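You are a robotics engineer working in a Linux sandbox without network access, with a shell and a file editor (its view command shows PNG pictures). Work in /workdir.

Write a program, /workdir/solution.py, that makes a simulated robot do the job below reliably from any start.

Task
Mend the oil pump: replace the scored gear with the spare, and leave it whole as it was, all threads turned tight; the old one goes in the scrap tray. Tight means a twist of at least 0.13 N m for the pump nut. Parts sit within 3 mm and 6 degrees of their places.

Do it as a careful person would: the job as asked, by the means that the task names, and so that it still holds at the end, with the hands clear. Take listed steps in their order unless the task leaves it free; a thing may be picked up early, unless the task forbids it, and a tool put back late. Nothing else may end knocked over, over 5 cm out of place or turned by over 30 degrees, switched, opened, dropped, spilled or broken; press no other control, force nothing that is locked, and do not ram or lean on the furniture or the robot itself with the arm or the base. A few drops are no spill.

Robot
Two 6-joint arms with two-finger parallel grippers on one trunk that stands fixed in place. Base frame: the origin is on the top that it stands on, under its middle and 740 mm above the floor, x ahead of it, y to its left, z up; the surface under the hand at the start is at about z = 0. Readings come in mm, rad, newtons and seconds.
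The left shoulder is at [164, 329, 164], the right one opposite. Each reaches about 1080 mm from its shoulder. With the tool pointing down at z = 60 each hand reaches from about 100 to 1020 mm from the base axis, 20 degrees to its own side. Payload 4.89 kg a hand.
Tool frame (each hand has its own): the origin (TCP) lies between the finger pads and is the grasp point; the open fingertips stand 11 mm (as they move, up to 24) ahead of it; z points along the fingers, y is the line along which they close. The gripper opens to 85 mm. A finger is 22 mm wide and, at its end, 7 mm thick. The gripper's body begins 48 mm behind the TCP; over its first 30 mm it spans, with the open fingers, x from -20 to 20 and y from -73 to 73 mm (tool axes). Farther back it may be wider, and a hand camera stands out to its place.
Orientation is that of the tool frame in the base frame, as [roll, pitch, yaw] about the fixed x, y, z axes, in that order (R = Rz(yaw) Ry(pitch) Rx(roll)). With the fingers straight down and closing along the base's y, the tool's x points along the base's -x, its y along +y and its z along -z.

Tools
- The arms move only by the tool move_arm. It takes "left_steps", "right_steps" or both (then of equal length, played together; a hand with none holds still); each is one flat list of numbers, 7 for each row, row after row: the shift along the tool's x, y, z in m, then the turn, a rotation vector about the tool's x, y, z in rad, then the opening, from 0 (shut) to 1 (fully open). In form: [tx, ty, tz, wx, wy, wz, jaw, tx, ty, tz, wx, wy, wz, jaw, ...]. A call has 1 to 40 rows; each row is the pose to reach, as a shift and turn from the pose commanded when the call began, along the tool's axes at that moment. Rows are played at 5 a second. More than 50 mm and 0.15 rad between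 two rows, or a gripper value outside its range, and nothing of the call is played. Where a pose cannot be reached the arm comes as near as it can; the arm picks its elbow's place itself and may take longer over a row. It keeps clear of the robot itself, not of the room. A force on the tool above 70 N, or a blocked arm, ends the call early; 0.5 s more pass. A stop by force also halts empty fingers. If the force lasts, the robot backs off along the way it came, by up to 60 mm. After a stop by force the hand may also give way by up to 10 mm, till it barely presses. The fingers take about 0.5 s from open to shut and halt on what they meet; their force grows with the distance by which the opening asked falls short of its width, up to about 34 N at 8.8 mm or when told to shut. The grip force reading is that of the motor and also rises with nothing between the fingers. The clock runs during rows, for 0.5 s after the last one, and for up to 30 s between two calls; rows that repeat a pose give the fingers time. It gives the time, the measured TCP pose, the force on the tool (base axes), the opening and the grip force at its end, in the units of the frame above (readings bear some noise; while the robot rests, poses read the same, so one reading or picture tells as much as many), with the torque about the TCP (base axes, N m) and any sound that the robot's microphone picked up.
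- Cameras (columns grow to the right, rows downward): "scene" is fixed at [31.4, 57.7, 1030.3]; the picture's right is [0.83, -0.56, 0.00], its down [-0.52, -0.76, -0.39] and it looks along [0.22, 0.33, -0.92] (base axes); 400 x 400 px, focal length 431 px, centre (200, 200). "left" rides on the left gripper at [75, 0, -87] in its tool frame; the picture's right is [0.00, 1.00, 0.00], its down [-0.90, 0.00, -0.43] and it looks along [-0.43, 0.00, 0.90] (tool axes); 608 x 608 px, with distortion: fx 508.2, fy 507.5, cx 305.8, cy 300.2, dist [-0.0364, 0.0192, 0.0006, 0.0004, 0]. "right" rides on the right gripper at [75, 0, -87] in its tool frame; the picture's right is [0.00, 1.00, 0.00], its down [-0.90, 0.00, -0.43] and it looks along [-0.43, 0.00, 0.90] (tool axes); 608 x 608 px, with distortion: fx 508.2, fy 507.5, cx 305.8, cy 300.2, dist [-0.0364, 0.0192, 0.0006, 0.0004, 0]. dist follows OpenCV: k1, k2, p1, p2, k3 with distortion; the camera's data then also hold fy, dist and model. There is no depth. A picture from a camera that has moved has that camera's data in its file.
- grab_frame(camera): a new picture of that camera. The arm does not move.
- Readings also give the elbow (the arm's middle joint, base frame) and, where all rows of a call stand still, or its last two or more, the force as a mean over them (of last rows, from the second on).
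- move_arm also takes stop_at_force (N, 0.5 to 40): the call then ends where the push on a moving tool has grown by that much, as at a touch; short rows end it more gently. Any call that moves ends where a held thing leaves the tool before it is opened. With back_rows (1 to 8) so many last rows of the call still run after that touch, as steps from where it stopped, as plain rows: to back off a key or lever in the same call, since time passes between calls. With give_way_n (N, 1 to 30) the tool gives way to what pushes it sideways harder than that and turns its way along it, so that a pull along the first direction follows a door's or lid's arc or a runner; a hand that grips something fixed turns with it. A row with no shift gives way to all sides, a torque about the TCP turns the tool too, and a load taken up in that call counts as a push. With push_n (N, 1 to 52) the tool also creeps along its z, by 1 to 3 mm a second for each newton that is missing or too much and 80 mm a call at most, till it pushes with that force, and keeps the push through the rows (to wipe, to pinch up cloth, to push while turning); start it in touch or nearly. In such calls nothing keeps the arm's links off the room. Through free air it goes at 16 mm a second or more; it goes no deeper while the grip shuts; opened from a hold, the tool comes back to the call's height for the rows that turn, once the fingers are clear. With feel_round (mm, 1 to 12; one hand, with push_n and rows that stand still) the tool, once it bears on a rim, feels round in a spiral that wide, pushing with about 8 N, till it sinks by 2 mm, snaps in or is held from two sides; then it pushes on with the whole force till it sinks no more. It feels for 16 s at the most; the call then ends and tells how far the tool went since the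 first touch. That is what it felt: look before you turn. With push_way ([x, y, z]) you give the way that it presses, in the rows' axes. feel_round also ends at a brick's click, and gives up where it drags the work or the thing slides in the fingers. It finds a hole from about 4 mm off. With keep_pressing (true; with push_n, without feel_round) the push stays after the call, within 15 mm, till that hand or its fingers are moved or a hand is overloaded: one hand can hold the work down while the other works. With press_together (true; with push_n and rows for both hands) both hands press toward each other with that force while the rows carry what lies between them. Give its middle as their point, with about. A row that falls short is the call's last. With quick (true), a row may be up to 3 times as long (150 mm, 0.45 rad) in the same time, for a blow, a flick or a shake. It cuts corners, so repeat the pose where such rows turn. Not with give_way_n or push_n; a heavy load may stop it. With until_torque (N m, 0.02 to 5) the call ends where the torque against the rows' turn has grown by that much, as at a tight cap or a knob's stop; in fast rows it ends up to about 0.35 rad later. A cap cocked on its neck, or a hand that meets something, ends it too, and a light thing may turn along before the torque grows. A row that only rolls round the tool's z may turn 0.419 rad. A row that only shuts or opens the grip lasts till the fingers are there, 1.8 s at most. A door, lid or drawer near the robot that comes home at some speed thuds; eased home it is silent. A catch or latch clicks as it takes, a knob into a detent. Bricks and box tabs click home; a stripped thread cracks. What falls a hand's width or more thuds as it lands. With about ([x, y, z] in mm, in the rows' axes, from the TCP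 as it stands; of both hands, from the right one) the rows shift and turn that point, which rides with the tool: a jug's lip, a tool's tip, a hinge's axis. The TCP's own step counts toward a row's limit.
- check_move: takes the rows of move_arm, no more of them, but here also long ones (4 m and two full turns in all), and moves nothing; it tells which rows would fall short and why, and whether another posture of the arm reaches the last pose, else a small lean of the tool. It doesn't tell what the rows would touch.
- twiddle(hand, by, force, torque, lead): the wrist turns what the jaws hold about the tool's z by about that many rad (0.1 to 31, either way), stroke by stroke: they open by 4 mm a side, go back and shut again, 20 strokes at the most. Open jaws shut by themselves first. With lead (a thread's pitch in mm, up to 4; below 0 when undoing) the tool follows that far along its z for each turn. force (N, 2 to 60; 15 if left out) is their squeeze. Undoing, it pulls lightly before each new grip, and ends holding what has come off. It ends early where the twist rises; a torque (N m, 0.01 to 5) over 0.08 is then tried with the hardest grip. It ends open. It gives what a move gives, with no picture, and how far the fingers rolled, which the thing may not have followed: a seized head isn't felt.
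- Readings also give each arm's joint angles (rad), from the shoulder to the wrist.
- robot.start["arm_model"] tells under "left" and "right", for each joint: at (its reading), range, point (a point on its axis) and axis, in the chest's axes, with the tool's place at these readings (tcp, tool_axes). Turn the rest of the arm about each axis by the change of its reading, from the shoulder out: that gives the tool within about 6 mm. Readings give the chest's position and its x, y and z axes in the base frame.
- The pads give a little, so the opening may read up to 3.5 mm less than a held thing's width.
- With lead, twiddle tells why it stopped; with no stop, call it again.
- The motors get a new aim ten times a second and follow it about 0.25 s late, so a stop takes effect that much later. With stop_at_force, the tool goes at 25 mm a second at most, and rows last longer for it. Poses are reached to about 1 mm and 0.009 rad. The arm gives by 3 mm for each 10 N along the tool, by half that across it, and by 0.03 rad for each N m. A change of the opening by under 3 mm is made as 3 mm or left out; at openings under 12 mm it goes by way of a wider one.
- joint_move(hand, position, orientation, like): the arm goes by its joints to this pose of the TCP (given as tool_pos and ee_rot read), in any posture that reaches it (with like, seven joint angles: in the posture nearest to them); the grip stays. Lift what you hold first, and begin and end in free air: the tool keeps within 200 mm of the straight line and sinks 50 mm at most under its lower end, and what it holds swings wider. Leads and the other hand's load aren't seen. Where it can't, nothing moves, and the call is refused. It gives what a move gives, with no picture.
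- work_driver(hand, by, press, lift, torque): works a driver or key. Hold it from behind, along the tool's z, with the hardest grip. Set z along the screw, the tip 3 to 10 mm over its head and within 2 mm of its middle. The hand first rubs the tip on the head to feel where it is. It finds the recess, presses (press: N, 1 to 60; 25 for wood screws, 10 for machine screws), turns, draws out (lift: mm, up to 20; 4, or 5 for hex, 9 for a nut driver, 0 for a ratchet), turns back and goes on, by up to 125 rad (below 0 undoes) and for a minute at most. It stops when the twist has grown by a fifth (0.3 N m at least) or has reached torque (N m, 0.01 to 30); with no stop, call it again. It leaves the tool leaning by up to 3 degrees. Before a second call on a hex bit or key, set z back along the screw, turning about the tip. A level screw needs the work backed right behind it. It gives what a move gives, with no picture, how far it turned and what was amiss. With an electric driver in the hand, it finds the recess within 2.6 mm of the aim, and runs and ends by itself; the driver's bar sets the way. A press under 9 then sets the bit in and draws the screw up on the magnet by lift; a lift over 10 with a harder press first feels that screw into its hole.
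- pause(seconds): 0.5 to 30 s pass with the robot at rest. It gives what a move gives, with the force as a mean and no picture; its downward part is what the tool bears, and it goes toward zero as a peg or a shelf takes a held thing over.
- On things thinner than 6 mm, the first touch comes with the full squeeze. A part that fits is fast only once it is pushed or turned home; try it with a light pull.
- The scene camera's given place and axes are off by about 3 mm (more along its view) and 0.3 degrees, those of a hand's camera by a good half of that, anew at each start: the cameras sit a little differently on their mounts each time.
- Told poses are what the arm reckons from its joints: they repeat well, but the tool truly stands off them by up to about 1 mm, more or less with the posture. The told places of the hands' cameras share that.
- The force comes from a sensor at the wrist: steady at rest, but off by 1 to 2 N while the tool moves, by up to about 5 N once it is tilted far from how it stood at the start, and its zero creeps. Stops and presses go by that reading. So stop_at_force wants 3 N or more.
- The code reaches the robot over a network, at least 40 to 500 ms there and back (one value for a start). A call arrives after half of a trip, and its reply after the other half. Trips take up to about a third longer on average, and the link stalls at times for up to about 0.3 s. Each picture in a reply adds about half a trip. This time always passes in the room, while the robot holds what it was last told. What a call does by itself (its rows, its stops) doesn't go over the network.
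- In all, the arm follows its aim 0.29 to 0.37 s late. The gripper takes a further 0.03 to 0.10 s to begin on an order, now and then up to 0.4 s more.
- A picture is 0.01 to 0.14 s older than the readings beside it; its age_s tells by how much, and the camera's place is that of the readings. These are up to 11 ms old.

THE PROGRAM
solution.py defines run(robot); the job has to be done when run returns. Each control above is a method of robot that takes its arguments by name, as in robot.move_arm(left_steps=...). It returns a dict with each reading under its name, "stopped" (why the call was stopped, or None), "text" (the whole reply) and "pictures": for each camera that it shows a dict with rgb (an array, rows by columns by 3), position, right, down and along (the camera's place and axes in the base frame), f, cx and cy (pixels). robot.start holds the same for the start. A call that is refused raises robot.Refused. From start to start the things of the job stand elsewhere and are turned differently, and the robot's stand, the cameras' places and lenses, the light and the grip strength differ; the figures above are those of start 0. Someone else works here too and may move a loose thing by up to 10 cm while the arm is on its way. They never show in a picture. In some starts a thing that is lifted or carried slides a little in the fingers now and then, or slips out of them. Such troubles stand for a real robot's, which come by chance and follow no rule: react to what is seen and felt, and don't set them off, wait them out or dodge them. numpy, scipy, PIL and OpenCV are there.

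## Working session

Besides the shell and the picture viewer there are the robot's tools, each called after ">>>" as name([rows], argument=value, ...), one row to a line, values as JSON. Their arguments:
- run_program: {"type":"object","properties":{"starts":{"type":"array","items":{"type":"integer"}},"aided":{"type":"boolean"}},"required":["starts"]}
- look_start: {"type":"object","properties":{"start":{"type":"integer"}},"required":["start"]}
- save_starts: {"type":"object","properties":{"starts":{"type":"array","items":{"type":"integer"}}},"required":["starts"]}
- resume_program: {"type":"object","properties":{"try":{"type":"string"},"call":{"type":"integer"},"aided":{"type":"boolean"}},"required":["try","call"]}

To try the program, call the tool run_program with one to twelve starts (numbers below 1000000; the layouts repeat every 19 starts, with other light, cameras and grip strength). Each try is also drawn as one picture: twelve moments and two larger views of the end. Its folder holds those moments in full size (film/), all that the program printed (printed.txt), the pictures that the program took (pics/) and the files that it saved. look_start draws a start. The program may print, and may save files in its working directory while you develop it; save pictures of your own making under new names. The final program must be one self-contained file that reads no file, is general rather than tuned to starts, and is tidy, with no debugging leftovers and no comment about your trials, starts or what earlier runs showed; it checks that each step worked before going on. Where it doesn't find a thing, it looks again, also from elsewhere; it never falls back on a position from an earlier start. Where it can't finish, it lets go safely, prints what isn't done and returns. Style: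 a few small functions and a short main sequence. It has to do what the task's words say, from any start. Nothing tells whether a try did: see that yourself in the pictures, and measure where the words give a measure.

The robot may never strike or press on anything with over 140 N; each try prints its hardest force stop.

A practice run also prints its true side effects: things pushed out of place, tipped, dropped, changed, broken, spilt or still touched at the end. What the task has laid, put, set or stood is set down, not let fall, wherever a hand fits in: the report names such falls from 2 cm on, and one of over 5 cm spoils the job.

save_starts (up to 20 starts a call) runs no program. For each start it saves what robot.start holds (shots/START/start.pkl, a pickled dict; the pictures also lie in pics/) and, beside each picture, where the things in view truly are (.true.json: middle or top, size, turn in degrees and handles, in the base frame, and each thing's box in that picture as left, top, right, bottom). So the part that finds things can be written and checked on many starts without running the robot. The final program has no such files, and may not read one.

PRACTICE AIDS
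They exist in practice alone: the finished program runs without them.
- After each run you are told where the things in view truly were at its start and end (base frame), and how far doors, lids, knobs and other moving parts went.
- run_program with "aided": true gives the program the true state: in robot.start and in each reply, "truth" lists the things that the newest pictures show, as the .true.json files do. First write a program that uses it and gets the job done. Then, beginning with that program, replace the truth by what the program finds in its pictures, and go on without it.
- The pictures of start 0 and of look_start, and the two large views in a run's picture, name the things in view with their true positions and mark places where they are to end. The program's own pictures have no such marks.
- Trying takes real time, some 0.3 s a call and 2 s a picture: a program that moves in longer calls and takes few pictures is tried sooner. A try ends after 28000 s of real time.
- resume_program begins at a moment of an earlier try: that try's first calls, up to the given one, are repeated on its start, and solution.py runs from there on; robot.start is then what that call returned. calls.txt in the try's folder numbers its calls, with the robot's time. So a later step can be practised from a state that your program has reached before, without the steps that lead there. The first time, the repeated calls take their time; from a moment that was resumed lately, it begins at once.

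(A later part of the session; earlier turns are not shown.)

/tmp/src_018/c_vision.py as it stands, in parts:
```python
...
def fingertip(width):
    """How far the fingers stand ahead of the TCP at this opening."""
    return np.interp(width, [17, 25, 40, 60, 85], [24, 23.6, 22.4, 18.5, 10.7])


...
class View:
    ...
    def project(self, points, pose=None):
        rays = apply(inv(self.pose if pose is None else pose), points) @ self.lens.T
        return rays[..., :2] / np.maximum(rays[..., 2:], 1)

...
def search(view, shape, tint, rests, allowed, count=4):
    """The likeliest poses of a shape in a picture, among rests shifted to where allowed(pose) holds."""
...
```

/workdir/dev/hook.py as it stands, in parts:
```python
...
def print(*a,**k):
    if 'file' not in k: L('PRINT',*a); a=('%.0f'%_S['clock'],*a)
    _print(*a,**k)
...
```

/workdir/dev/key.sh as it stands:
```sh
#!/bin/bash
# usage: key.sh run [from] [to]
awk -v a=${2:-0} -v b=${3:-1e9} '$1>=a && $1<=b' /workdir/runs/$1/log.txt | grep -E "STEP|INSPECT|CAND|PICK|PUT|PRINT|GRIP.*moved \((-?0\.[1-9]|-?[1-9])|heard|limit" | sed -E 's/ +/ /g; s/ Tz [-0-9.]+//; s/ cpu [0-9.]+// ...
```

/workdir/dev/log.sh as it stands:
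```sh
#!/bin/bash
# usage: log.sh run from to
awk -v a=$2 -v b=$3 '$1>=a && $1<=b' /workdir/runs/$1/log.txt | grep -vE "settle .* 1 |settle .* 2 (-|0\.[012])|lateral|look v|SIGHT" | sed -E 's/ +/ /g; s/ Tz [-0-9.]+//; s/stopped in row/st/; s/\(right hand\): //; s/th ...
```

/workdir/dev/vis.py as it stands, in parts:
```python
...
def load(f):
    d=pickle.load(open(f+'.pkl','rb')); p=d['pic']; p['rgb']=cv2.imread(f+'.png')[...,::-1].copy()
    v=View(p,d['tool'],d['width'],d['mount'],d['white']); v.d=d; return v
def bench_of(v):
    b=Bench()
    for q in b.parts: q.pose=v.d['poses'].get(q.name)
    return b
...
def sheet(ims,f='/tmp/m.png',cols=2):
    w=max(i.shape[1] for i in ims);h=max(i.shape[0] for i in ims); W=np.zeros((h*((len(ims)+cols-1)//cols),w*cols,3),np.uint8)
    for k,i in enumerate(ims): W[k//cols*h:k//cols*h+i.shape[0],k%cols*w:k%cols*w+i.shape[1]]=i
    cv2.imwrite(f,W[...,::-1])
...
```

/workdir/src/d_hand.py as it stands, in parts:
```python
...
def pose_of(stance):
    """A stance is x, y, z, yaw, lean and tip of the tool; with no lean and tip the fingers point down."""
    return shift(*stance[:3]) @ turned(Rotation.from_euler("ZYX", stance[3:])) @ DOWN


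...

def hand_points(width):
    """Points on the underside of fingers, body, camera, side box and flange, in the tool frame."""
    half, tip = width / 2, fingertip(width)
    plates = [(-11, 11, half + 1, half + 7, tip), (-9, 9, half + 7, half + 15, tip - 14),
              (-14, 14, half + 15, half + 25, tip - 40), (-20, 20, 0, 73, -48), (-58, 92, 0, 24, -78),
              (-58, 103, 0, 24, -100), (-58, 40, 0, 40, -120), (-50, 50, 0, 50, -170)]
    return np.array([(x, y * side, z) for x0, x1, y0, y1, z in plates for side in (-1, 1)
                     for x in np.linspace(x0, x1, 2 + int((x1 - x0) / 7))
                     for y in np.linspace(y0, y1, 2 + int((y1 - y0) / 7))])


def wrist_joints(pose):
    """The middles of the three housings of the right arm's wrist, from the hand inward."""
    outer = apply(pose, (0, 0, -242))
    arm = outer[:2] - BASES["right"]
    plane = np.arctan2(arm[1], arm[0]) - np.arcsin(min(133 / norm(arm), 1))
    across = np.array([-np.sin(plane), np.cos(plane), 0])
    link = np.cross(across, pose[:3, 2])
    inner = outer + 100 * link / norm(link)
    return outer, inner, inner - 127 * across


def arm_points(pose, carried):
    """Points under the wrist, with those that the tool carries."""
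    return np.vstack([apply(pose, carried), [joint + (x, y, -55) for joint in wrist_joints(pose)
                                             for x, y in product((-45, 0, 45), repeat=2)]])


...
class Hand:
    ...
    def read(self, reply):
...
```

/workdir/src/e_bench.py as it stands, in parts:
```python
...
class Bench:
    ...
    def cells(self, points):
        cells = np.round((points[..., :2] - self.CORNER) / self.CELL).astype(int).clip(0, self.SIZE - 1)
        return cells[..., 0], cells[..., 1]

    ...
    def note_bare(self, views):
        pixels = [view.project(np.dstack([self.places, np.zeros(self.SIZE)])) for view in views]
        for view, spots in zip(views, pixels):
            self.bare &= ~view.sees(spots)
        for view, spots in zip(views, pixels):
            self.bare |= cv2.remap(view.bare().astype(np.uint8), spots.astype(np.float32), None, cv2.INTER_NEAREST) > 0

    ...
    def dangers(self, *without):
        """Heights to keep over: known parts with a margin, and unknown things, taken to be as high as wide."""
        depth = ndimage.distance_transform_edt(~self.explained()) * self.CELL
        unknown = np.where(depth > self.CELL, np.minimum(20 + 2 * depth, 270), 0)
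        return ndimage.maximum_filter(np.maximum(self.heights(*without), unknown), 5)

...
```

>>> run_program(starts=[4,5,9,10,11,12,13,14,15,16,17,18], aided=true)

```text
start 4: the program ran to its end; ended at 1000 s after 601 calls; force stops 0; side effects: none; picture: runs/020_start4/film.png
truly, at the start (base frame, mm): spare middle [155.0, 32.0, 29.0], turned 165.0 degrees; pump end plate middle [300.0, 105.0, 81.0], turned -90.0 degrees; pump nut middle [300.0, 165.0, 90.0], turned -90.0 degrees; pump nut middle [300.0, 45.0, 90.0], turned -90.0 degrees; scrap tray top [340.0, 365.0, 4.0], turned -90.0 degrees; leaflet middle [563.0, 161.0, 133.0], turned -92.0 degrees; scrap tray middle [340.0, 365.0, 13.0], turned -90.0 degrees
truly, at the end (base frame, mm): pump end plate middle [300.0, 105.0, 81.0], turned -90.0 degrees; pump nut middle [300.0, 165.0, 90.0], turned -70.0 degrees; pump nut middle [300.0, 45.0, 90.0], turned -11.0 degrees; scored gear middle [337.0, 351.0, 33.0], turned -74.0 degrees; scrap tray top [340.0, 365.0, 4.0], turned -90.0 degrees; gear block middle [210.0, 305.0, 12.0], turned -90.0 degrees; leaflet middle [563.0, 161.0, 133.0], turned -92.0 degrees; scrap tray middle [340.0, 365.0, 13.0], turned -90.0 degrees; outlet holder middle [205.0, -140.0, 40.0], turned -90.0 degrees
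164 Trouble: the first nut slipped out of the fingers
258 Trouble: something lies where the first nut was to go
310 Trouble: the fingers missed the first nut
1000 The pump is mended.

start 5: the program ran to its end; ended at 826 s after 462 calls; force stops 0; side effects: none; picture: runs/020_start5/film.png
truly, at the start (base frame, mm): spare middle [353.0, 226.0, 29.0], turned 123.0 degrees; pump end plate middle [250.0, 105.0, 81.0], turned -90.0 degrees; pump nut middle [250.0, 165.0, 90.0], turned -90.0 degrees; pump nut middle [250.0, 45.0, 90.0], turned -90.0 degrees; leaflet middle [525.0, 211.0, 133.0], turned -97.0 degrees; scrap tray middle [290.0, 365.0, 13.0], turned -90.0 degrees; shop rag middle [858.0, 429.0, 154.0], its own corners [[855.0, 324.0, 143.0], [844.0, 427.0, 141.0], [885.0, 545.0, 141.0], [822.0, 419.0, 141.0]], 42% lying open; outlet holder middle [155.0, -140.0, 40.0], turned -90.0 degrees
truly, at the end (base frame, mm): pump end plate middle [249.0, 105.0, 81.0], turned -90.0 degrees; pump nut middle [250.0, 165.0, 90.0], turned -160.0 degrees; pump nut middle [250.0, 45.0, 90.0], turned -158.0 degrees; scored gear middle [286.0, 354.0, 33.0], turned -70.0 degrees; scrap tray top [290.0, 365.0, 4.0], turned -90.0 degrees; gear block middle [160.0, 305.0, 12.0], turned -90.0 degrees; scrap tray middle [290.0, 365.0, 13.0], turned -90.0 degrees; leaflet middle [525.0, 211.0, 133.0], turned -97.0 degrees; outlet holder middle [155.0, -140.0, 40.0], turned -90.0 degrees
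826 The pump is mended.

start 9: the program ran to its end; ended at 887 s after 468 calls; force stops 0; side effects: none; picture: runs/020_start9/film.png
truly, at the start (base frame, mm): spare middle [192.0, -3.0, 29.0], turned -157.0 degrees; pump end plate middle [300.0, 105.0, 81.0], turned -90.0 degrees; pump nut middle [300.0, 165.0, 90.0], turned -90.0 degrees; pump nut middle [300.0, 45.0, 90.0], turned -90.0 degrees; scrap tray top [173.0, 123.0, 4.0], turned -69.0 degrees; shop rag middle [908.0, 429.0, 154.0], its own corners [[905.0, 324.0, 143.0], [894.0, 427.0, 141.0], [935.0, 545.0, 141.0], [872.0, 419.0, 141.0]], 42% lying open; leaflet middle [509.0, 243.0, 133.0], turned -82.0 degrees; leaflet middle [539.0, -325.0, 133.0], turned -90.0 degrees; outlet holder middle [205.0, -140.0, 40.0], turned -90.0 degrees
truly, at the end (base frame, mm): pump end plate middle [300.0, 105.0, 81.0], turned -90.0 degrees; pump nut middle [300.0, 165.0, 90.0], turned 164.0 degrees; pump nut middle [300.0, 45.0, 90.0], turned -163.0 degrees; scored gear middle [170.0, 108.0, 33.0], turned -66.0 degrees; scrap tray top [173.0, 123.0, 4.0], turned -69.0 degrees; leaflet middle [509.0, 243.0, 133.0], turned -82.0 degrees; scrap tray middle [173.0, 123.0, 13.0], turned -69.0 degrees; gear block middle [210.0, 305.0, 12.0], turned -90.0 degrees; outlet holder middle [205.0, -140.0, 40.0], turned -90.0 degrees
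703 Trouble: the fingers missed the second nut
734 Trouble: the hand has no room at the second nut
886 The pump is mended.

start 10: the program ran to its end; ended at 971 s after 555 calls; force stops 0; side effects: none; picture: runs/020_start10/film.png
truly, at the start (base frame, mm): spare middle [288.0, 206.0, 29.0], turned -86.0 degrees; pump end plate middle [350.0, 155.0, 81.0], turned -90.0 degrees; pump nut middle [350.0, 215.0, 90.0], turned -90.0 degrees; pump nut middle [350.0, 95.0, 90.0], turned -90.0 degrees; scrap tray top [390.0, 415.0, 4.0], turned -90.0 degrees; outlet holder middle [255.0, -90.0, 40.0], turned -90.0 degrees; leaflet middle [568.0, 264.0, 133.0], turned -88.0 degrees; outlet holder middle [255.0, -165.0, 40.0], turned -90.0 degrees; scrap tray middle [390.0, 415.0, 13.0], turned -90.0 degrees; outlet holder middle [255.0, -240.0, 40.0], turned -90.0 degrees; gear block middle [260.0, 355.0, 12.0], turned -90.0 degrees
truly, at the end (base frame, mm): pump end plate middle [350.0, 155.0, 81.0], turned -90.0 degrees; pump nut middle [350.0, 215.0, 90.0], turned 77.0 degrees; pump nut middle [350.0, 95.0, 90.0], turned -163.0 degrees; scored gear middle [384.0, 402.0, 33.0], turned -77.0 degrees; scrap tray top [390.0, 415.0, 4.0], turned -90.0 degrees; outlet holder middle [255.0, -90.0, 40.0], turned -90.0 degrees; leaflet middle [568.0, 264.0, 133.0], turned -88.0 degrees; outlet holder middle [255.0, -165.0, 40.0], turned -90.0 degrees; gear block middle [260.0, 355.0, 12.0], turned -90.0 degrees; scrap tray middle [390.0, 415.0, 13.0], turned -90.0 degrees
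165 Trouble: the first nut slipped out of the fingers
216 Trouble: the fingers missed the first nut
971 The pump is mended.

start 11: the program ran to its end; ended at 865 s after 441 calls; force stops 0; side effects: none; picture: runs/020_start11/film.png
truly, at the start (base frame, mm): spare middle [82.0, 223.0, 29.0], turned 34.0 degrees; pump end plate middle [300.0, 55.0, 81.0], turned -90.0 degrees; pump nut middle [300.0, 115.0, 90.0], turned -90.0 degrees; pump nut middle [300.0, -5.0, 90.0], turned -90.0 degrees; scrap tray top [340.0, 315.0, 4.0], turned -90.0 degrees; shop rag middle [908.0, 379.0, 154.0], its own corners [[905.0, 274.0, 143.0], [894.0, 377.0, 141.0], [935.0, 495.0, 141.0], [872.0, 369.0, 141.0]], 42% lying open; leaflet middle [577.0, 148.0, 133.0], turned -83.0 degrees; outlet holder middle [205.0, -190.0, 40.0], turned -90.0 degrees; scrap tray middle [340.0, 315.0, 13.0], turned -90.0 degrees
truly, at the end (base frame, mm): pump end plate middle [299.0, 55.0, 81.0], turned -90.0 degrees; pump nut middle [300.0, 115.0, 90.0], turned -163.0 degrees; pump nut middle [300.0, -5.0, 90.0], turned -162.0 degrees; scored gear middle [332.0, 301.0, 33.0], turned -74.0 degrees; scrap tray top [340.0, 315.0, 4.0], turned -90.0 degrees; gear block middle [210.0, 255.0, 12.0], turned -90.0 degrees; scrap tray middle [340.0, 315.0, 13.0], turned -90.0 degrees; leaflet middle [577.0, 148.0, 133.0], turned -83.0 degrees; outlet holder middle [205.0, -190.0, 40.0], turned -90.0 degrees
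864 The pump is mended.

start 12: the program ran to its end; ended at 930 s after 480 calls; force stops 0; side effects: none; picture: runs/020_start12/film.png
truly, at the start (base frame, mm): spare middle [323.0, 139.0, 29.0], turned -55.0 degrees; pump end plate middle [250.0, 55.0, 81.0], turned -90.0 degrees; pump nut middle [250.0, 115.0, 90.0], turned -90.0 degrees; pump nut middle [250.0, -5.0, 90.0], turned -90.0 degrees; scrap tray top [290.0, 315.0, 4.0], turned -90.0 degrees; leaflet middle [515.0, 111.0, 133.0], turned -100.0 degrees; starter motor middle [849.0, -111.0, 182.0], turned -100.0 degrees; scrap tray middle [290.0, 315.0, 13.0], turned -90.0 degrees; water pump middle [857.0, 159.0, 179.0], turned -70.0 degrees; shop rag middle [858.0, 379.0, 154.0], its own corners [[855.0, 274.0, 143.0], [844.0, 377.0, 141.0], [885.0, 495.0, 141.0], [822.0, 369.0, 141.0]], 42% lying open; leaflet middle [489.0, -375.0, 133.0], turned -90.0 degrees
truly, at the end (base frame, mm): pump end plate middle [250.0, 55.0, 81.0], turned -90.0 degrees; pump nut middle [250.0, 115.0, 90.0], turned -163.0 degrees; pump nut middle [250.0, -5.0, 90.0], turned -135.0 degrees; scored gear middle [286.0, 301.0, 33.0], turned -74.0 degrees; scrap tray top [290.0, 315.0, 4.0], turned -90.0 degrees; outlet holder middle [155.0, -190.0, 40.0], turned -90.0 degrees; leaflet middle [515.0, 111.0, 133.0], turned -100.0 degrees; outlet holder middle [155.0, -265.0, 40.0], turned -90.0 degrees; gear block middle [160.0, 255.0, 12.0], turned -90.0 degrees; scrap tray middle [290.0, 315.0, 13.0], turned -90.0 degrees
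594 Trouble: the fingers missed the first nut
930 The pump is mended.

start 13: the program ran to its end; ended at 912 s after 453 calls; force stops 0; side effects: none; picture: runs/020_start13/film.png
truly, at the start (base frame, mm): spare middle [228.0, 112.0, 29.0], turned 82.0 degrees; pump end plate middle [350.0, 55.0, 81.0], turned -90.0 degrees; pump nut middle [350.0, 115.0, 90.0], turned -90.0 degrees; pump nut middle [350.0, -5.0, 90.0], turned -90.0 degrees; scrap tray top [390.0, 315.0, 4.0], turned -90.0 degrees; leaflet middle [592.0, 178.0, 133.0], turned -87.0 degrees; scrap tray middle [390.0, 315.0, 13.0], turned -90.0 degrees; gear block middle [260.0, 255.0, 12.0], turned -90.0 degrees; leaflet middle [589.0, -375.0, 133.0], turned -90.0 degrees; outlet holder middle [255.0, -190.0, 40.0], turned -90.0 degrees
truly, at the end (base frame, mm): pump end plate middle [350.0, 55.0, 81.0], turned -90.0 degrees; pump nut middle [350.0, 115.0, 90.0], turned -11.0 degrees; pump nut middle [350.0, -5.0, 90.0], turned -159.0 degrees; scored gear middle [385.0, 302.0, 33.0], turned -77.0 degrees; scrap tray top [390.0, 315.0, 4.0], turned -90.0 degrees; gear block middle [260.0, 255.0, 12.0], turned -90.0 degrees; leaflet middle [592.0, 178.0, 133.0], turned -87.0 degrees; scrap tray middle [390.0, 315.0, 13.0], turned -90.0 degrees; outlet holder middle [255.0, -190.0, 40.0], turned -90.0 degrees
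342 Trouble: the second nut slipped out of the fingers
912 The pump is mended.

start 14: the program ran to its end; ended at 870 s after 478 calls; force stops 0; side effects: none; picture: runs/020_start14/film.png
truly, at the start (base frame, mm): spare middle [128.0, 153.0, 29.0], turned -25.0 degrees; pump end plate middle [350.0, 55.0, 81.0], turned -90.0 degrees; pump nut middle [350.0, 115.0, 90.0], turned -90.0 degrees; pump nut middle [350.0, -5.0, 90.0], turned -90.0 degrees; scrap tray top [390.0, 315.0, 4.0], turned -90.0 degrees; leaflet middle [621.0, 123.0, 133.0], turned -82.0 degrees; scrap tray middle [390.0, 315.0, 13.0], turned -90.0 degrees; leaflet middle [589.0, -375.0, 133.0], turned -90.0 degrees; gear block middle [260.0, 255.0, 12.0], turned -90.0 degrees; outlet holder middle [255.0, -190.0, 40.0], turned -90.0 degrees
truly, at the end (base frame, mm): pump end plate middle [350.0, 55.0, 81.0], turned -90.0 degrees; pump nut middle [350.0, 115.0, 90.0], turned -164.0 degrees; pump nut middle [350.0, -5.0, 90.0], turned -163.0 degrees; scored gear middle [384.0, 301.0, 33.0], turned -78.0 degrees; scrap tray top [390.0, 315.0, 4.0], turned -90.0 degrees; gear block middle [260.0, 255.0, 12.0], turned -90.0 degrees; scrap tray middle [390.0, 315.0, 13.0], turned -90.0 degrees; leaflet middle [621.0, 123.0, 133.0], turned -82.0 degrees; outlet holder middle [255.0, -190.0, 40.0], turned -90.0 degrees
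507 Trouble: the end plate is no longer where it was
870 The pump is mended.

start 15: the program ran to its end; ended at 841 s after 442 calls; force stops 0; side effects: none; picture: runs/020_start15/film.png
truly, at the start (base frame, mm): spare middle [337.0, 253.0, 29.0], turned 134.0 degrees; pump end plate middle [300.0, 105.0, 81.0], turned -90.0 degrees; pump nut middle [300.0, 165.0, 90.0], turned -90.0 degrees; pump nut middle [300.0, 45.0, 90.0], turned -90.0 degrees; scrap tray top [340.0, 365.0, 4.0], turned -90.0 degrees; leaflet middle [531.0, 214.0, 133.0], turned -86.0 degrees; scrap tray middle [340.0, 365.0, 13.0], turned -90.0 degrees; gear block middle [210.0, 305.0, 12.0], turned -90.0 degrees
truly, at the end (base frame, mm): spare middle [300.0, 89.0, 59.0], turned 145.0 degrees; pump end plate middle [300.0, 105.0, 81.0], turned -90.0 degrees; pump nut middle [300.0, 165.0, 90.0], turned -161.0 degrees; pump nut middle [300.0, 45.0, 90.0], turned -160.0 degrees; scored gear middle [335.0, 351.0, 33.0], turned -74.0 degrees; scrap tray top [340.0, 365.0, 4.0], turned -90.0 degrees; gear block middle [210.0, 305.0, 12.0], turned -90.0 degrees; leaflet middle [531.0, 214.0, 133.0], turned -86.0 degrees; scrap tray middle [340.0, 365.0, 13.0], turned -90.0 degrees
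841 The pump is mended.

start 16: the program ran to its end; ended at 852 s after 482 calls; force stops 0; side effects: none; picture: runs/020_start16/film.png
truly, at the start (base frame, mm): spare middle [457.0, 158.0, 29.0], turned -30.0 degrees; pump end plate middle [350.0, 55.0, 81.0], turned -90.0 degrees; pump nut middle [350.0, 115.0, 90.0], turned -90.0 degrees; pump nut middle [350.0, -5.0, 90.0], turned -90.0 degrees; scrap tray top [390.0, 315.0, 4.0], turned -90.0 degrees; leaflet middle [643.0, 64.0, 133.0], turned -89.0 degrees; scrap tray middle [390.0, 315.0, 13.0], turned -90.0 degrees; outlet holder middle [255.0, -190.0, 40.0], turned -90.0 degrees; leaflet middle [589.0, -375.0, 133.0], turned -90.0 degrees; outlet holder middle [255.0, -265.0, 40.0], turned -90.0 degrees
truly, at the end (base frame, mm): spare middle [350.0, 39.0, 59.0], turned 5.0 degrees; pump end plate middle [350.0, 55.0, 81.0], turned -90.0 degrees; pump nut middle [350.0, 115.0, 90.0], turned 169.0 degrees; pump nut middle [350.0, -5.0, 90.0], turned -163.0 degrees; scored gear middle [384.0, 302.0, 33.0], turned -79.0 degrees; scrap tray top [390.0, 315.0, 4.0], turned -90.0 degrees; outlet holder middle [255.0, -190.0, 40.0], turned -90.0 degrees; leaflet middle [643.0, 64.0, 133.0], turned -89.0 degrees; outlet holder middle [255.0, -265.0, 40.0], turned -90.0 degrees; gear block middle [260.0, 255.0, 12.0], turned -90.0 degrees; scrap tray middle [390.0, 315.0, 13.0], turned -90.0 degrees
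499 Trouble: the end plate slipped out of the fingers
523 Trouble: the end plate slipped out of the fingers
852 The pump is mended.

start 17: the program ran to its end; ended at 865 s after 467 calls; force stops 0; side effects: none; picture: runs/020_start17/film.png
truly, at the start (base frame, mm): spare middle [447.0, 34.0, 29.0], turned -21.0 degrees; pump end plate middle [350.0, 55.0, 81.0], turned -90.0 degrees; pump nut middle [350.0, 115.0, 90.0], turned -90.0 degrees; pump nut middle [350.0, -5.0, 90.0], turned -90.0 degrees; scrap tray top [373.0, 248.0, 4.0], turned -4.0 degrees; leaflet middle [589.0, -375.0, 133.0], turned -90.0 degrees; shop rag middle [958.0, 379.0, 154.0], its own corners [[955.0, 274.0, 143.0], [944.0, 377.0, 141.0], [985.0, 495.0, 141.0], [922.0, 369.0, 141.0]], 42% lying open; leaflet middle [617.0, 125.0, 133.0], turned -83.0 degrees; water pump middle [957.0, 159.0, 179.0], turned -70.0 degrees; starter motor middle [949.0, -111.0, 182.0], turned -100.0 degrees; scrap tray middle [373.0, 248.0, 13.0], turned -4.0 degrees; alternator middle [922.0, -375.0, 197.0], turned 110.0 degrees; outlet holder middle [255.0, -190.0, 40.0], turned -90.0 degrees; outlet holder middle [255.0, -265.0, 40.0], turned -90.0 degrees
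truly, at the end (base frame, mm): pump end plate middle [350.0, 55.0, 81.0], turned -90.0 degrees; pump nut middle [350.0, 115.0, 90.0], turned -104.0 degrees; pump nut middle [350.0, -5.0, 90.0], turned -161.0 degrees; scored gear middle [368.0, 234.0, 33.0], turned -79.0 degrees; scrap tray top [373.0, 248.0, 4.0], turned -4.0 degrees; scrap tray middle [373.0, 248.0, 13.0], turned -4.0 degrees; gear block middle [260.0, 255.0, 12.0], turned -90.0 degrees; leaflet middle [617.0, 125.0, 133.0], turned -83.0 degrees; outlet holder middle [255.0, -190.0, 40.0], turned -90.0 degrees
865 The pump is mended.

start 18: the program ran to its end; ended at 782 s after 447 calls; force stops 0; side effects: none; picture: runs/020_start18/film.png
truly, at the start (base frame, mm): pump end plate middle [350.0, 55.0, 81.0], turned -90.0 degrees; pump nut middle [350.0, 115.0, 90.0], turned -90.0 degrees; pump nut middle [350.0, -5.0, 90.0], turned -90.0 degrees; scrap tray top [374.0, 226.0, 4.0], turned -161.0 degrees; leaflet middle [601.0, 216.0, 133.0], turned -98.0 degrees; leaflet middle [589.0, -375.0, 133.0], turned -90.0 degrees
truly, at the end (base frame, mm): pump end plate middle [350.0, 55.0, 81.0], turned -90.0 degrees; pump nut middle [350.0, 115.0, 90.0], turned -162.0 degrees; pump nut middle [350.0, -5.0, 90.0], turned -160.0 degrees; scored gear middle [368.0, 212.0, 33.0], turned -81.0 degrees; scrap tray top [374.0, 226.0, 4.0], turned -161.0 degrees; scrap tray middle [374.0, 226.0, 13.0], turned -161.0 degrees; gear block middle [260.0, 255.0, 12.0], turned -90.0 degrees; leaflet middle [601.0, 216.0, 133.0], turned -98.0 degrees
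782 The pump is mended.
```

```bash
cd /workdir; dev/key.sh 020_start4 160 420; echo; dev/key.sh 020_start9 690 800; echo; dev/key.sh 020_start10 160 300
```

```text
 163.9 #95 PRINT Trouble: the first nut slipped out of the fingers
 177.8 #106 INSPECT first nut False (299.6 45.5 91.6|-123.0 1.1) T pump end plate (300 105 81) yaw -90.0 tilt 0 d=(-0.4 -59.6 18.1)
 191.2 #116 CAND first nut (190.0 -167.3 0.0|-18.0 0.0) (410.4 -88.9 10.5|-0.0 98.5) (192.1 334.1 10.5|90.0 98.5)
 201.7 #121 INSPECT first nut False None
 212.6 #126 INSPECT first nut True (411.5 -89.2 9.5|-9.5 106.7) T pump nut (400 -88 9) yaw 178.0 tilt 99 d=(4.3 -0.7 -1.6)
 223.3 #133 PICK first nut (411.4 -89.5 9.5|-8.0 106.7) T pump nut (400 -88 9) yaw 178.0 tilt 99 d=(4.3 -1.2 -1.6) w 20.7
 233.7 #138 PUT (360.7 -38.2 8.4|30.2 98.4) short -2.1
 240.0 #145 INSPECT first nut True (358.9 -39.3 11.9|31.0 106.4) T pump nut (350 -44 9) yaw -149.0 tilt 99 d=(2.8 0.9 0.7)
 249.2 #151 PICK first nut (357.2 -40.1 11.9|31.5 106.4) T pump nut (350 -44 9) yaw -149.0 tilt 99 d=(1.1 0.1 0.7) w 20.7
 257.6 #157 PUT (201.1 -17.9 50.4|-179.5 26.4) short 44.0
 257.6 #157 PRINT Trouble: something lies where the first nut was to go
 266.4 #162 PUT (141.9 -41.5 4.6|-179.7 26.5) short -1.7
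 280.1 #174 INSPECT first nut True (141.5 -41.6 7.8|160.6 22.9)
 289.4 #180 PICK first nut (140.7 -42.1 7.8|160.9 22.9) w 20.7
 294.1 #184 PUT (137.8 -101.9 9.0|179.4 0.3) short 8.3
 300.4 #191 INSPECT first nut True (134.5 -105.3 14.8|164.3 10.9) T pump nut (134 -104 8) yaw -164.0 tilt 180 d=(-0.8 -1.9 14.2)
 310.1 #197 PRINT Trouble: the fingers missed the first nut
 323.4 #208 INSPECT first nut True (134.7 -105.5 13.9|-164.3 178.5) T pump nut (134 -104 8) yaw -164.0 tilt 180 d=(0.5 -1.5 -1.6)
 334.3 #214 PICK first nut (134.9 -105.7 13.9|-164.6 178.5) T pump nut (134 -104 8) yaw -164.0 tilt 180 d=(0.7 -1.7 -1.6) w 20.4
 346.1 #219 PUT (210.2 -58.9 16.0|-27.1 107.0) short 0.5
 354.4 #226 INSPECT first nut True (215.6 -56.1 10.2|-8.2 98.5) T pump nut (215 -63 9) yaw -8.0 tilt 99 d=(0.2 -0.5 0.1)
 363.9 #232 PICK first nut (215.6 -55.7 10.2|-8.2 98.5) T pump nut (215 -63 9) yaw -8.0 tilt 99 d=(0.2 -0.1 0.1) w 20.7
 372.4 #237 PUT (209.6 -63.6 4.3|27.8 21.3) short -1.5
 380.7 #244 INSPECT first nut True (209.2 -65.2 0.0|-30.0 0.0) T pump nut (209 -65 8) yaw 29.0 tilt 0 d=(0.2 -0.2 -0.5)
 389.3 #250 PICK first nut (209.1 -65.7 0.0|-29.8 0.0) T pump nut (209 -65 8) yaw 29.0 tilt 0 d=(0.1 -0.7 -0.5) w 17.3
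 392.1 #252 STEP set_aside second nut
 401.7 #261 INSPECT second nut True (299.7 164.2 82.5|90.3 0.0) T pump nut (300 165 90) yaw -90.0 tilt 0 d=(-0.3 -0.8 -0.0)
 410.4 #267 PICK second nut (299.6 164.6 82.5|90.1 0.0) T pump nut (300 165 90) yaw -90.0 tilt 0 d=(-0.4 -0.4 -0.0) w 16.7

 694.2 #374 INSPECT second nut True (306.8 259.9 0.0|31.0 0.0) T pump nut (306 258 8) yaw -150.0 tilt 0 d=(0.8 1.9 -0.5)
 703.2 #380 PRINT Trouble: the fingers missed the second nut
 711.4 #387 INSPECT second nut False (306.5 259.5 -0.0|29.9 0.0) T pump nut (350 330 8) yaw -148.0 tilt 0 d=(-43.5 -70.5 -0.5)
 723.3 #397 CAND second nut (350.1 330.6 15.1|-168.0 180.0) (190.7 -165.5 0.0|-18.0 0.0) (245.4 92.2 10.5|180.0 98.5)
 734.1 #402 INSPECT second nut True (349.5 331.1 10.4|-138.9 172.4) T pump nut (350 330 8) yaw -148.0 tilt 0 d=(0.4 1.6 -5.0)
 734.1 #402 PRINT Trouble: the hand has no room at the second nut
 741.0 #408 INSPECT second nut True (350.2 331.4 0.0|-27.1 0.0) T pump nut (350 330 8) yaw -148.0 tilt 0 d=(0.2 1.4 -0.5)
 750.6 #414 PICK second nut (350.2 330.8 0.0|-27.9 0.0) T pump nut (350 330 8) yaw -148.0 tilt 0 d=(0.2 0.8 -0.5) w 16.6
 756.8 #419 GRIP second nut moved (0.1 0.6 0.3) (0.0 -1.2 0.1) T pump nut (300 164 117) yaw 178.0 tilt 0 d=(1.0 1.4 -0.8)
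 762.4 #422 PUT (300.5 166.1 91.4|-62.3 0.2) short -0.4
 769.5 #429 INSPECT second nut True (300.4 166.0 92.3|-62.4 0.0) T pump nut (300 165 99) yaw 178.0 tilt 0 d=(0.4 1.0 0.8)
 778.7 #435 PICK second nut (300.4 165.8 92.3|-63.5 0.0) T pump nut (300 165 99) yaw 178.0 tilt 0 d=(0.4 0.8 0.8) w 17.0

 165.2 #97 PRINT Trouble: the first nut slipped out of the fingers
 178.6 #108 INSPECT first nut False (350.6 215.3 90.8|64.1 0.1) T pump end plate (350 155 81) yaw -90.0 tilt 0 d=(0.6 60.3 17.3)
 188.5 #118 CAND first nut (250.1 -106.6 -0.0|18.0 0.0) (250.5 -193.6 -0.0|18.0 0.0) (175.2 43.5 10.5|-30.0 98.5)
 198.5 #123 INSPECT first nut True (258.7 -88.0 39.9|27.3 118.8) T outlet holder (255 -90 40) yaw -90.0 tilt 0 d=(-2.0 -1.3 -3.7)
 215.6 #129 PRINT Trouble: the fingers missed the first nut
 228.6 #140 INSPECT first nut False (261.5 -86.5 39.9|27.0 118.8) T outlet holder (255 -90 40) yaw -90.0 tilt 0 d=(0.8 0.3 -3.7)
 246.9 #150 CAND first nut (249.3 -105.3 15.1|156.0 180.0) (249.9 -194.2 -0.0|-30.0 0.0) (169.1 46.4 15.1|168.0 180.0)
 255.8 #155 INSPECT first nut False None
 266.9 #160 INSPECT first nut False None
 279.2 #165 INSPECT first nut True (174.0 43.4 10.5|-35.4 98.5) T pump nut (167 46 9) yaw 60.0 tilt 99 d=(0.8 1.6 0.4)
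 290.8 #171 PICK first nut (173.8 43.5 10.5|-35.3 98.5) T pump nut (167 46 9) yaw 60.0 tilt 99 d=(0.6 1.7 0.4) w 20.7
```

```bash
cd /workdir && dev/log.sh 020_start4 249 302 180 | grep -v "settle .* 2 0.[3]"; echo; grep -h "settle .*nut 2" runs/020_start10/log.txt | awk '$1>197 && $1<199' | sort -k7 -r | head -4
```

```text
 249.2 #151 move 2 (345.6 -47.0 28.9) y0.57 w 20.7 F (-0.1 -0.5 0.2) 
 249.2 #151 PICK first nut (357.2 -40.1 11.9|31.5 106.4) T pump nut (350 -44 9) yaw -149.0 tilt 99 d=(1.1 0.1 0.7) w 20.7
 249.2 #152 check right hand would fall short: row 10, 11 (row 10: the arm would meet the robot's body; short by 16.0 mm and 0.227 rad; another posture of the arm reaches the last 
 249.2 #153 check right hand would fall short: row 7, 8, 9 (row 7: the arm would meet the robot's body; short by 5.0 mm and 0.087 rad; no clear posture reaches the last pose from h
 249.2 #154 choose 66 (215.77 -17.96 22.61 0.00 1.10 -0.00) w 20.7 cost 6.1 cpu 0.1
 251.5 #155 move 6 {'stop_at_force': 20} (345.9 -46.9 55.4) y0.57 w 20.7 F (-0.1 -0.7 -0.5) 
 255.7 #156 move 17 (216.2 -17.5 88.7) y0.29 w 20.7 F (0.8 3.0 -2.8) 
 257.6 #157 move 13 {'stop_at_force': 7} (215.5 -17.8 66.6) y0.29 w 20.7 F (0.4 4.0 -2.3) st 7 touch
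 257.6 #157 PUT (201.1 -17.9 50.4|-179.5 26.4) short 44.0
 257.6 #157 PRINT Trouble: something lies where the first nut was to go
 257.6 #158 choose 66 (155.77 -41.96 22.61 0.00 1.10 -0.00) w 20.7 cost 5.4 cpu 0.0
 259.5 #159 move 5 {'stop_at_force': 20} (216.2 -17.6 88.6) y0.29 w 20.7 F (0.9 3.4 -2.7) 
 261.7 #160 move 7 (156.2 -41.5 59.0) y0.30 w 20.7 F (0.5 3.2 -2.5) 
 263.8 #161 move 7 {'stop_at_force': 7} (156.5 -41.5 27.9) y0.30 w 20.7 F (0.6 3.8 -2.6) 
 266.4 #162 move 11 {'stop_at_force': 4} (156.3 -41.5 20.9) y0.30 w 20.7 F (0.6 3.8 -1.6) st 10 touch
 266.4 #162 PUT (141.9 -41.5 4.6|-179.7 26.5) short -1.7
 267.8 #163 move 2 (156.3 -41.5 20.8) y0.30 w 37.7 F (0.8 3.6 -2.1) 
 268.9 #164 move 2 (156.3 -41.6 71.1) y0.30 w 37.7 F (0.9 3.6 -2.6) 
 270.3 #165 move 3 (155.3 -41.8 170.6) y0.30 w 37.7 F (0.4 3.4 -2.7) 
 271.8 #166 move 2 (156.2 -41.5 170.7) y0.30 w 85.3 F (0.3 3.7 -2.6) 
 274.9 #168 move 11 (290.5 159.0 420.0) y0.05 w 85.3 F (0.4 1.4 -1.4) 
 274.9 #170 choose 33 (138.53 -41.54 120.00 0.51 -0.00 0.00) w 85.0 cost 0.0 cpu 0.1
 278.4 #171 move 12 (150.1 -63.6 120.7) y0.51 w 85.3 F (0.8 0.1 -0.8) 
 280.1 #173 move 4 (126.7 -19.6 120.1) y0.51 w 85.3 F (-0.6 -0.3 -1.3) 
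 280.1 #174 settle first nut 2 0.57 (141.7 -41.6 7.8|160.5 25.4)
 280.1 #174 settle first nut 2 0.62 (141.5 -41.6 7.8|160.6 22.9)
 280.1 #174 INSPECT first nut True (141.5 -41.6 7.8|160.6 22.9) cpu 0.6
 280.1 #175 choose 312 (135.38 -42.27 34.88 0.22 -0.15 -0.02) w 19 cost 0.8 cpu 0.1
 283.8 #176 move 6 (127.0 -42.7 89.1) y0.22 w 36.4 F (-0.4 -0.8 -0.1) 
 284.9 #178 move 1 (127.7 -43.4 79.4) y0.23 w 36.4 F (-0.3 -1.2 0.1) 
 288.1 #179 move 12 {'stop_at_force': 7} (134.4 -42.8 34.6) y0.23 w 36.4 F (1.0 -1.4 0.3) 
 289.4 #180 move 2 (134.4 -42.8 34.6) y0.23 w 20.7 F (0.9 -1.2 0.1) 
 289.4 #180 PICK first nut (140.7 -42.1 7.8|160.9 22.9) w 20.7
 289.4 #181 choose 66 (142.04 -99.68 27.80 0.52 0.25 -0.00) w 20.7 cost 0.6 cpu 0.1
 290.6 #182 move 1 {'stop_at_force': 20} (134.3 -42.8 39.8) y0.23 w 20.7 F (0.0 -0.2 -0.9) 
 292.9 #183 move 8 (141.9 -100.0 38.8) y0.52 w 20.7 F (-0.5 -0.5 -1.1) 
 294.1 #184 move 2 {'stop_at_force': 7} (141.9 -99.6 36.1) y0.52 w 20.7 F (-0.1 0.2 0.0) st 2 touch
 294.1 #184 PUT (137.8 -101.9 9.0|179.4 0.3) short 8.3
 295.5 #185 move 2 (141.9 -99.6 36.1) y0.52 w 37.7 F (-0.2 0.2 -0.7) 
 296.6 #186 move 2 (142.0 -99.8 86.5) y0.52 w 37.7 F (-0.4 0.1 -1.7) 
 296.6 #187 choose 33 (137.84 -101.93 120.00 0.51 -0.00 0.00) w 85.0 cost 0.0 cpu 0.0
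 298.7 #188 move 4 (150.2 -124.3 120.1) y0.51 w 85.3 F (-0.6 -1.2 -0.9) 
 300.4 #190 move 4 (125.5 -79.5 120.4) y0.51 w 85.3 F (0.0 -0.5 -0.6) 
 300.4 #191 settle first nut 2 0.49 (134.6 -105.2 13.8|171.2 6.8)
 300.4 #191 settle first nut 2 0.54 (134.5 -105.3 14.8|164.3 10.9)
 300.4 #191 INSPECT first nut True (134.5 -105.3 14.8|164.3 10.9) T pump nut (134 -104 8) yaw -164.0 tilt 180 d=(-0.8 -1.9 14.2) cpu 0.6
 300.4 #192 choose 312 (130.15 -107.12 42.33 0.79 -0.15 -0.06) w 19 cost 0.8 cpu 0.1

 198.5 #123     settle first nut 2 0.37 (258.9 -87.4 38.4|25.1 117.2)
 198.5 #123     settle first nut 2 0.37 (258.1 -86.6 38.9|43.9 116.4)
 198.5 #123     settle first nut 2 0.36 (261.2 -84.0 30.2|-19.0 113.2)
 198.5 #123     settle first nut 2 0.36 (258.7 -88.0 39.9|27.3 118.8)
```

```bash
cd /workdir && awk '$1>=180 && $1<=192' runs/020_start4/log.txt | grep "look v"; cat > dev/t10.py <<'E'
exec(open('dev/vis.py').read())
import re
ns=[re.search(r'look (v\d+)',l).group(1) for l in open('runs/020_start4/log.txt') if 'look v' in l and 180<=float(l.split()[0])<=192]
vs=[load('runs/020_start4/'+n) for n in ns]; b=bench_of(vs[0]); b.note_bare(vs)
T=pose_of(np.array([215.5,-17.8,66,0,1.1,0])); pts=arm_points(T,hand_points(21))
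print(np.round(wrist_joints(T)))
d=b.dangers(); intr=d[b.cells(pts)]-pts[:,2]; print('max intrusion',intr.max(),pts[intr.argmax()])
v=vs[1]; im=np.clip(v.image*1.2,0,255).astype(np.uint8)
for p,u in zip(pts,v.project(pts)):
    if p[2]<110: cv2.circle(im,(int(u[0]),int(u[1])),1,(255,0,0) if p[2]<60 else (255,255,0),-1)
m=cv2.applyColorMap(np.clip(d*1.5,0,255).astype(np.uint8),cv2.COLORMAP_JET)[...,::-1].copy()
for p in pts: m[b.cells(p)]=255
sheet([im,cv2.resize(m[:,::-1][:,:][::1],None,fx=2,fy=2,interpolation=cv2.INTER_NEAREST)[:,::-1].copy()])
E
python3 dev/t10.py
```

```text
 185.6 #110     look v014
 187.8 #113     look v015
 191.2 #116     look v016
[[ 431.  -18.  176.]
 [ 388.  -46.  261.]
 [ 457. -153.  261.]]
max intrusion 13.051533372800975 [267.34987571  41.92727273  69.94846663]
```

View /tmp/m.png

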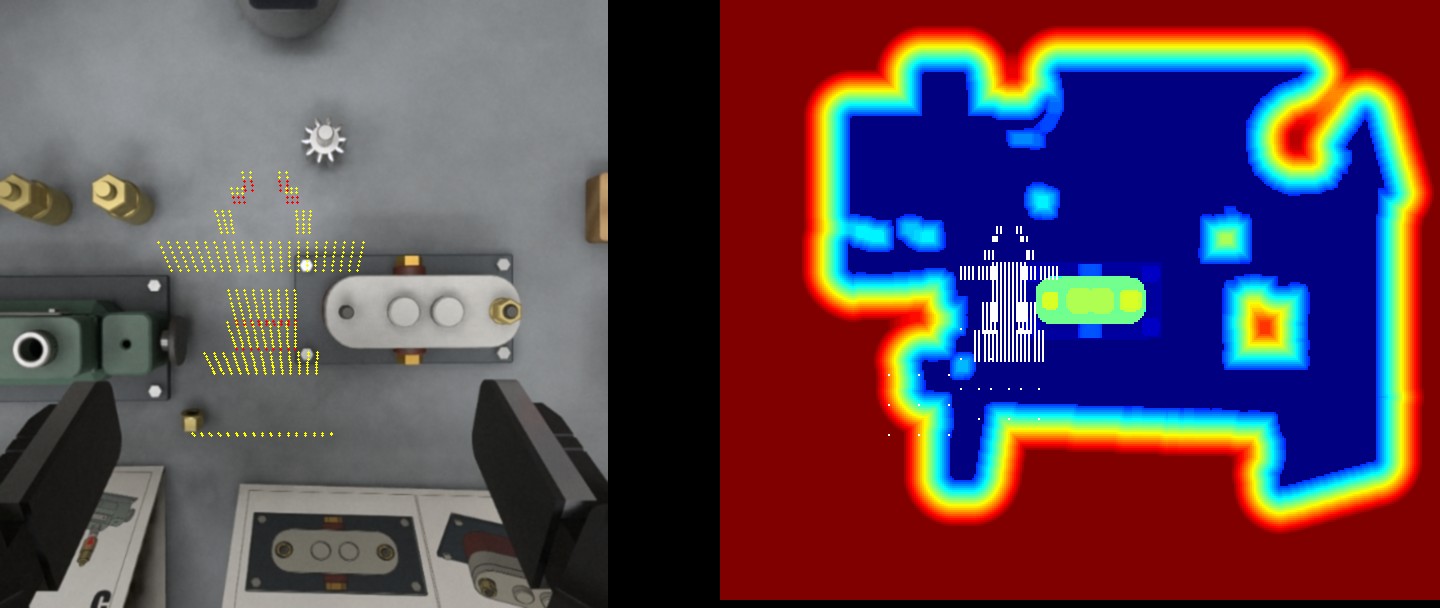

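```bash
cd /workdir && python3 - <<'E'
s=open('src/d_hand.py').read()
a=s.index('def hand_points(width):'); b=s.index('def wrist_joints(')
s=s[:a]+'''def hand_points(width):
    """Points all through pads, links, body, camera, side box and flange, in the tool frame."""
    half, tip = width / 2, fingertip(width)
    boxes = [((-11, 11), (half + 1, half + 7), (tip - 38, tip)), ((-9, 9), (half + 7, half + 15), (tip - 38, tip - 14)),
             ((-15, 15), (half + 7, half + 29), (-48, tip - 40)), ((-20, 20), (0, 73), (-82, -48)),
             ((55, 91), (0, 24), (-112, -79)), ((91, 102), (0, 24), (-108, -96)), ((-58, -20), (0, 22), (-120, -78)),
             ((-42, 42), (0, 42), (-104, -98)), ((-45, 45), (0, 45), (-170, -165))]
    points = np.array([point for box in boxes for point in product(
        *(np.linspace(low, high, 2 + int((high - low) / 10)) for low, high in box))])
    return np.vstack([points, points * (1, -1, 1)])


'''+s[b:]
open('src/d_hand.py','w').write(s)
E
cat > dev/t11.py <<'E'
import re,glob,collections,numpy as np
st=collections.defaultdict(list)
for f in sorted(glob.glob('/workdir/runs/02*/log.txt')):
    best=0
    for l in open(f):
        m=re.search(r'settle (.*) 2 (-?[\d.]+) ',l)
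        if m: best=max(best,float(m.group(2)))
        m=re.search(r'INSPECT (.*?) (True|False) (\(.*?\)|None)(.*)',l)
        if m:
            name=m.group(1).split()[-1] if 'gear' not in m.group(1) else m.group(1)
            if m.group(2)=='True':
                p=[float(x) for x in re.findall(r'-?[\d.]+',m.group(3))]
                st[name,'z%d'%(round(p[2]/10)*10) if p[4]<3 else 'tilted'].append(best)
            else: st[name,'False'].append(best)
            best=0
for k,v in sorted(st.items()): print(k,len(v),np.round(np.percentile(v,[0,10,50,90,100]),2))
E
python3 dev/t11.py; python3 -c "
exec(open('dev/vis.py').read()); print(len(hand_points(30)))"
```

```text
('nut', 'False') 10 [0.   0.   0.16 0.3  0.32]
('nut', 'tilted') 9 [0.37 0.46 0.54 0.7  0.76]
('nut', 'z0') 28 [0.35 0.67 0.74 0.76 0.78]
('nut', 'z80') 48 [0.61 0.66 0.75 0.78 0.82]
('nut', 'z90') 25 [0.64 0.68 0.75 0.78 0.81]
('plate', 'z0') 16 [0.86 0.87 0.9  0.92 0.93]
('plate', 'z70') 24 [0.77 0.8  0.85 0.9  0.9 ]
('scored gear', 'z0') 12 [0.47 0.48 0.56 0.59 0.6 ]
('scored gear', 'z30') 12 [0.6  0.61 0.64 0.67 0.68]
('spare gear', 'z0') 12 [0.48 0.5  0.55 0.6  0.6 ]
('spare gear', 'z30') 12 [0.57 0.6  0.64 0.68 0.69]
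('tray', 'tilted') 1 [0.4 0.4 0.4 0.4 0.4]
('tray', 'z0') 23 [0.65 0.76 0.86 0.89 0.9 ]
1884
```

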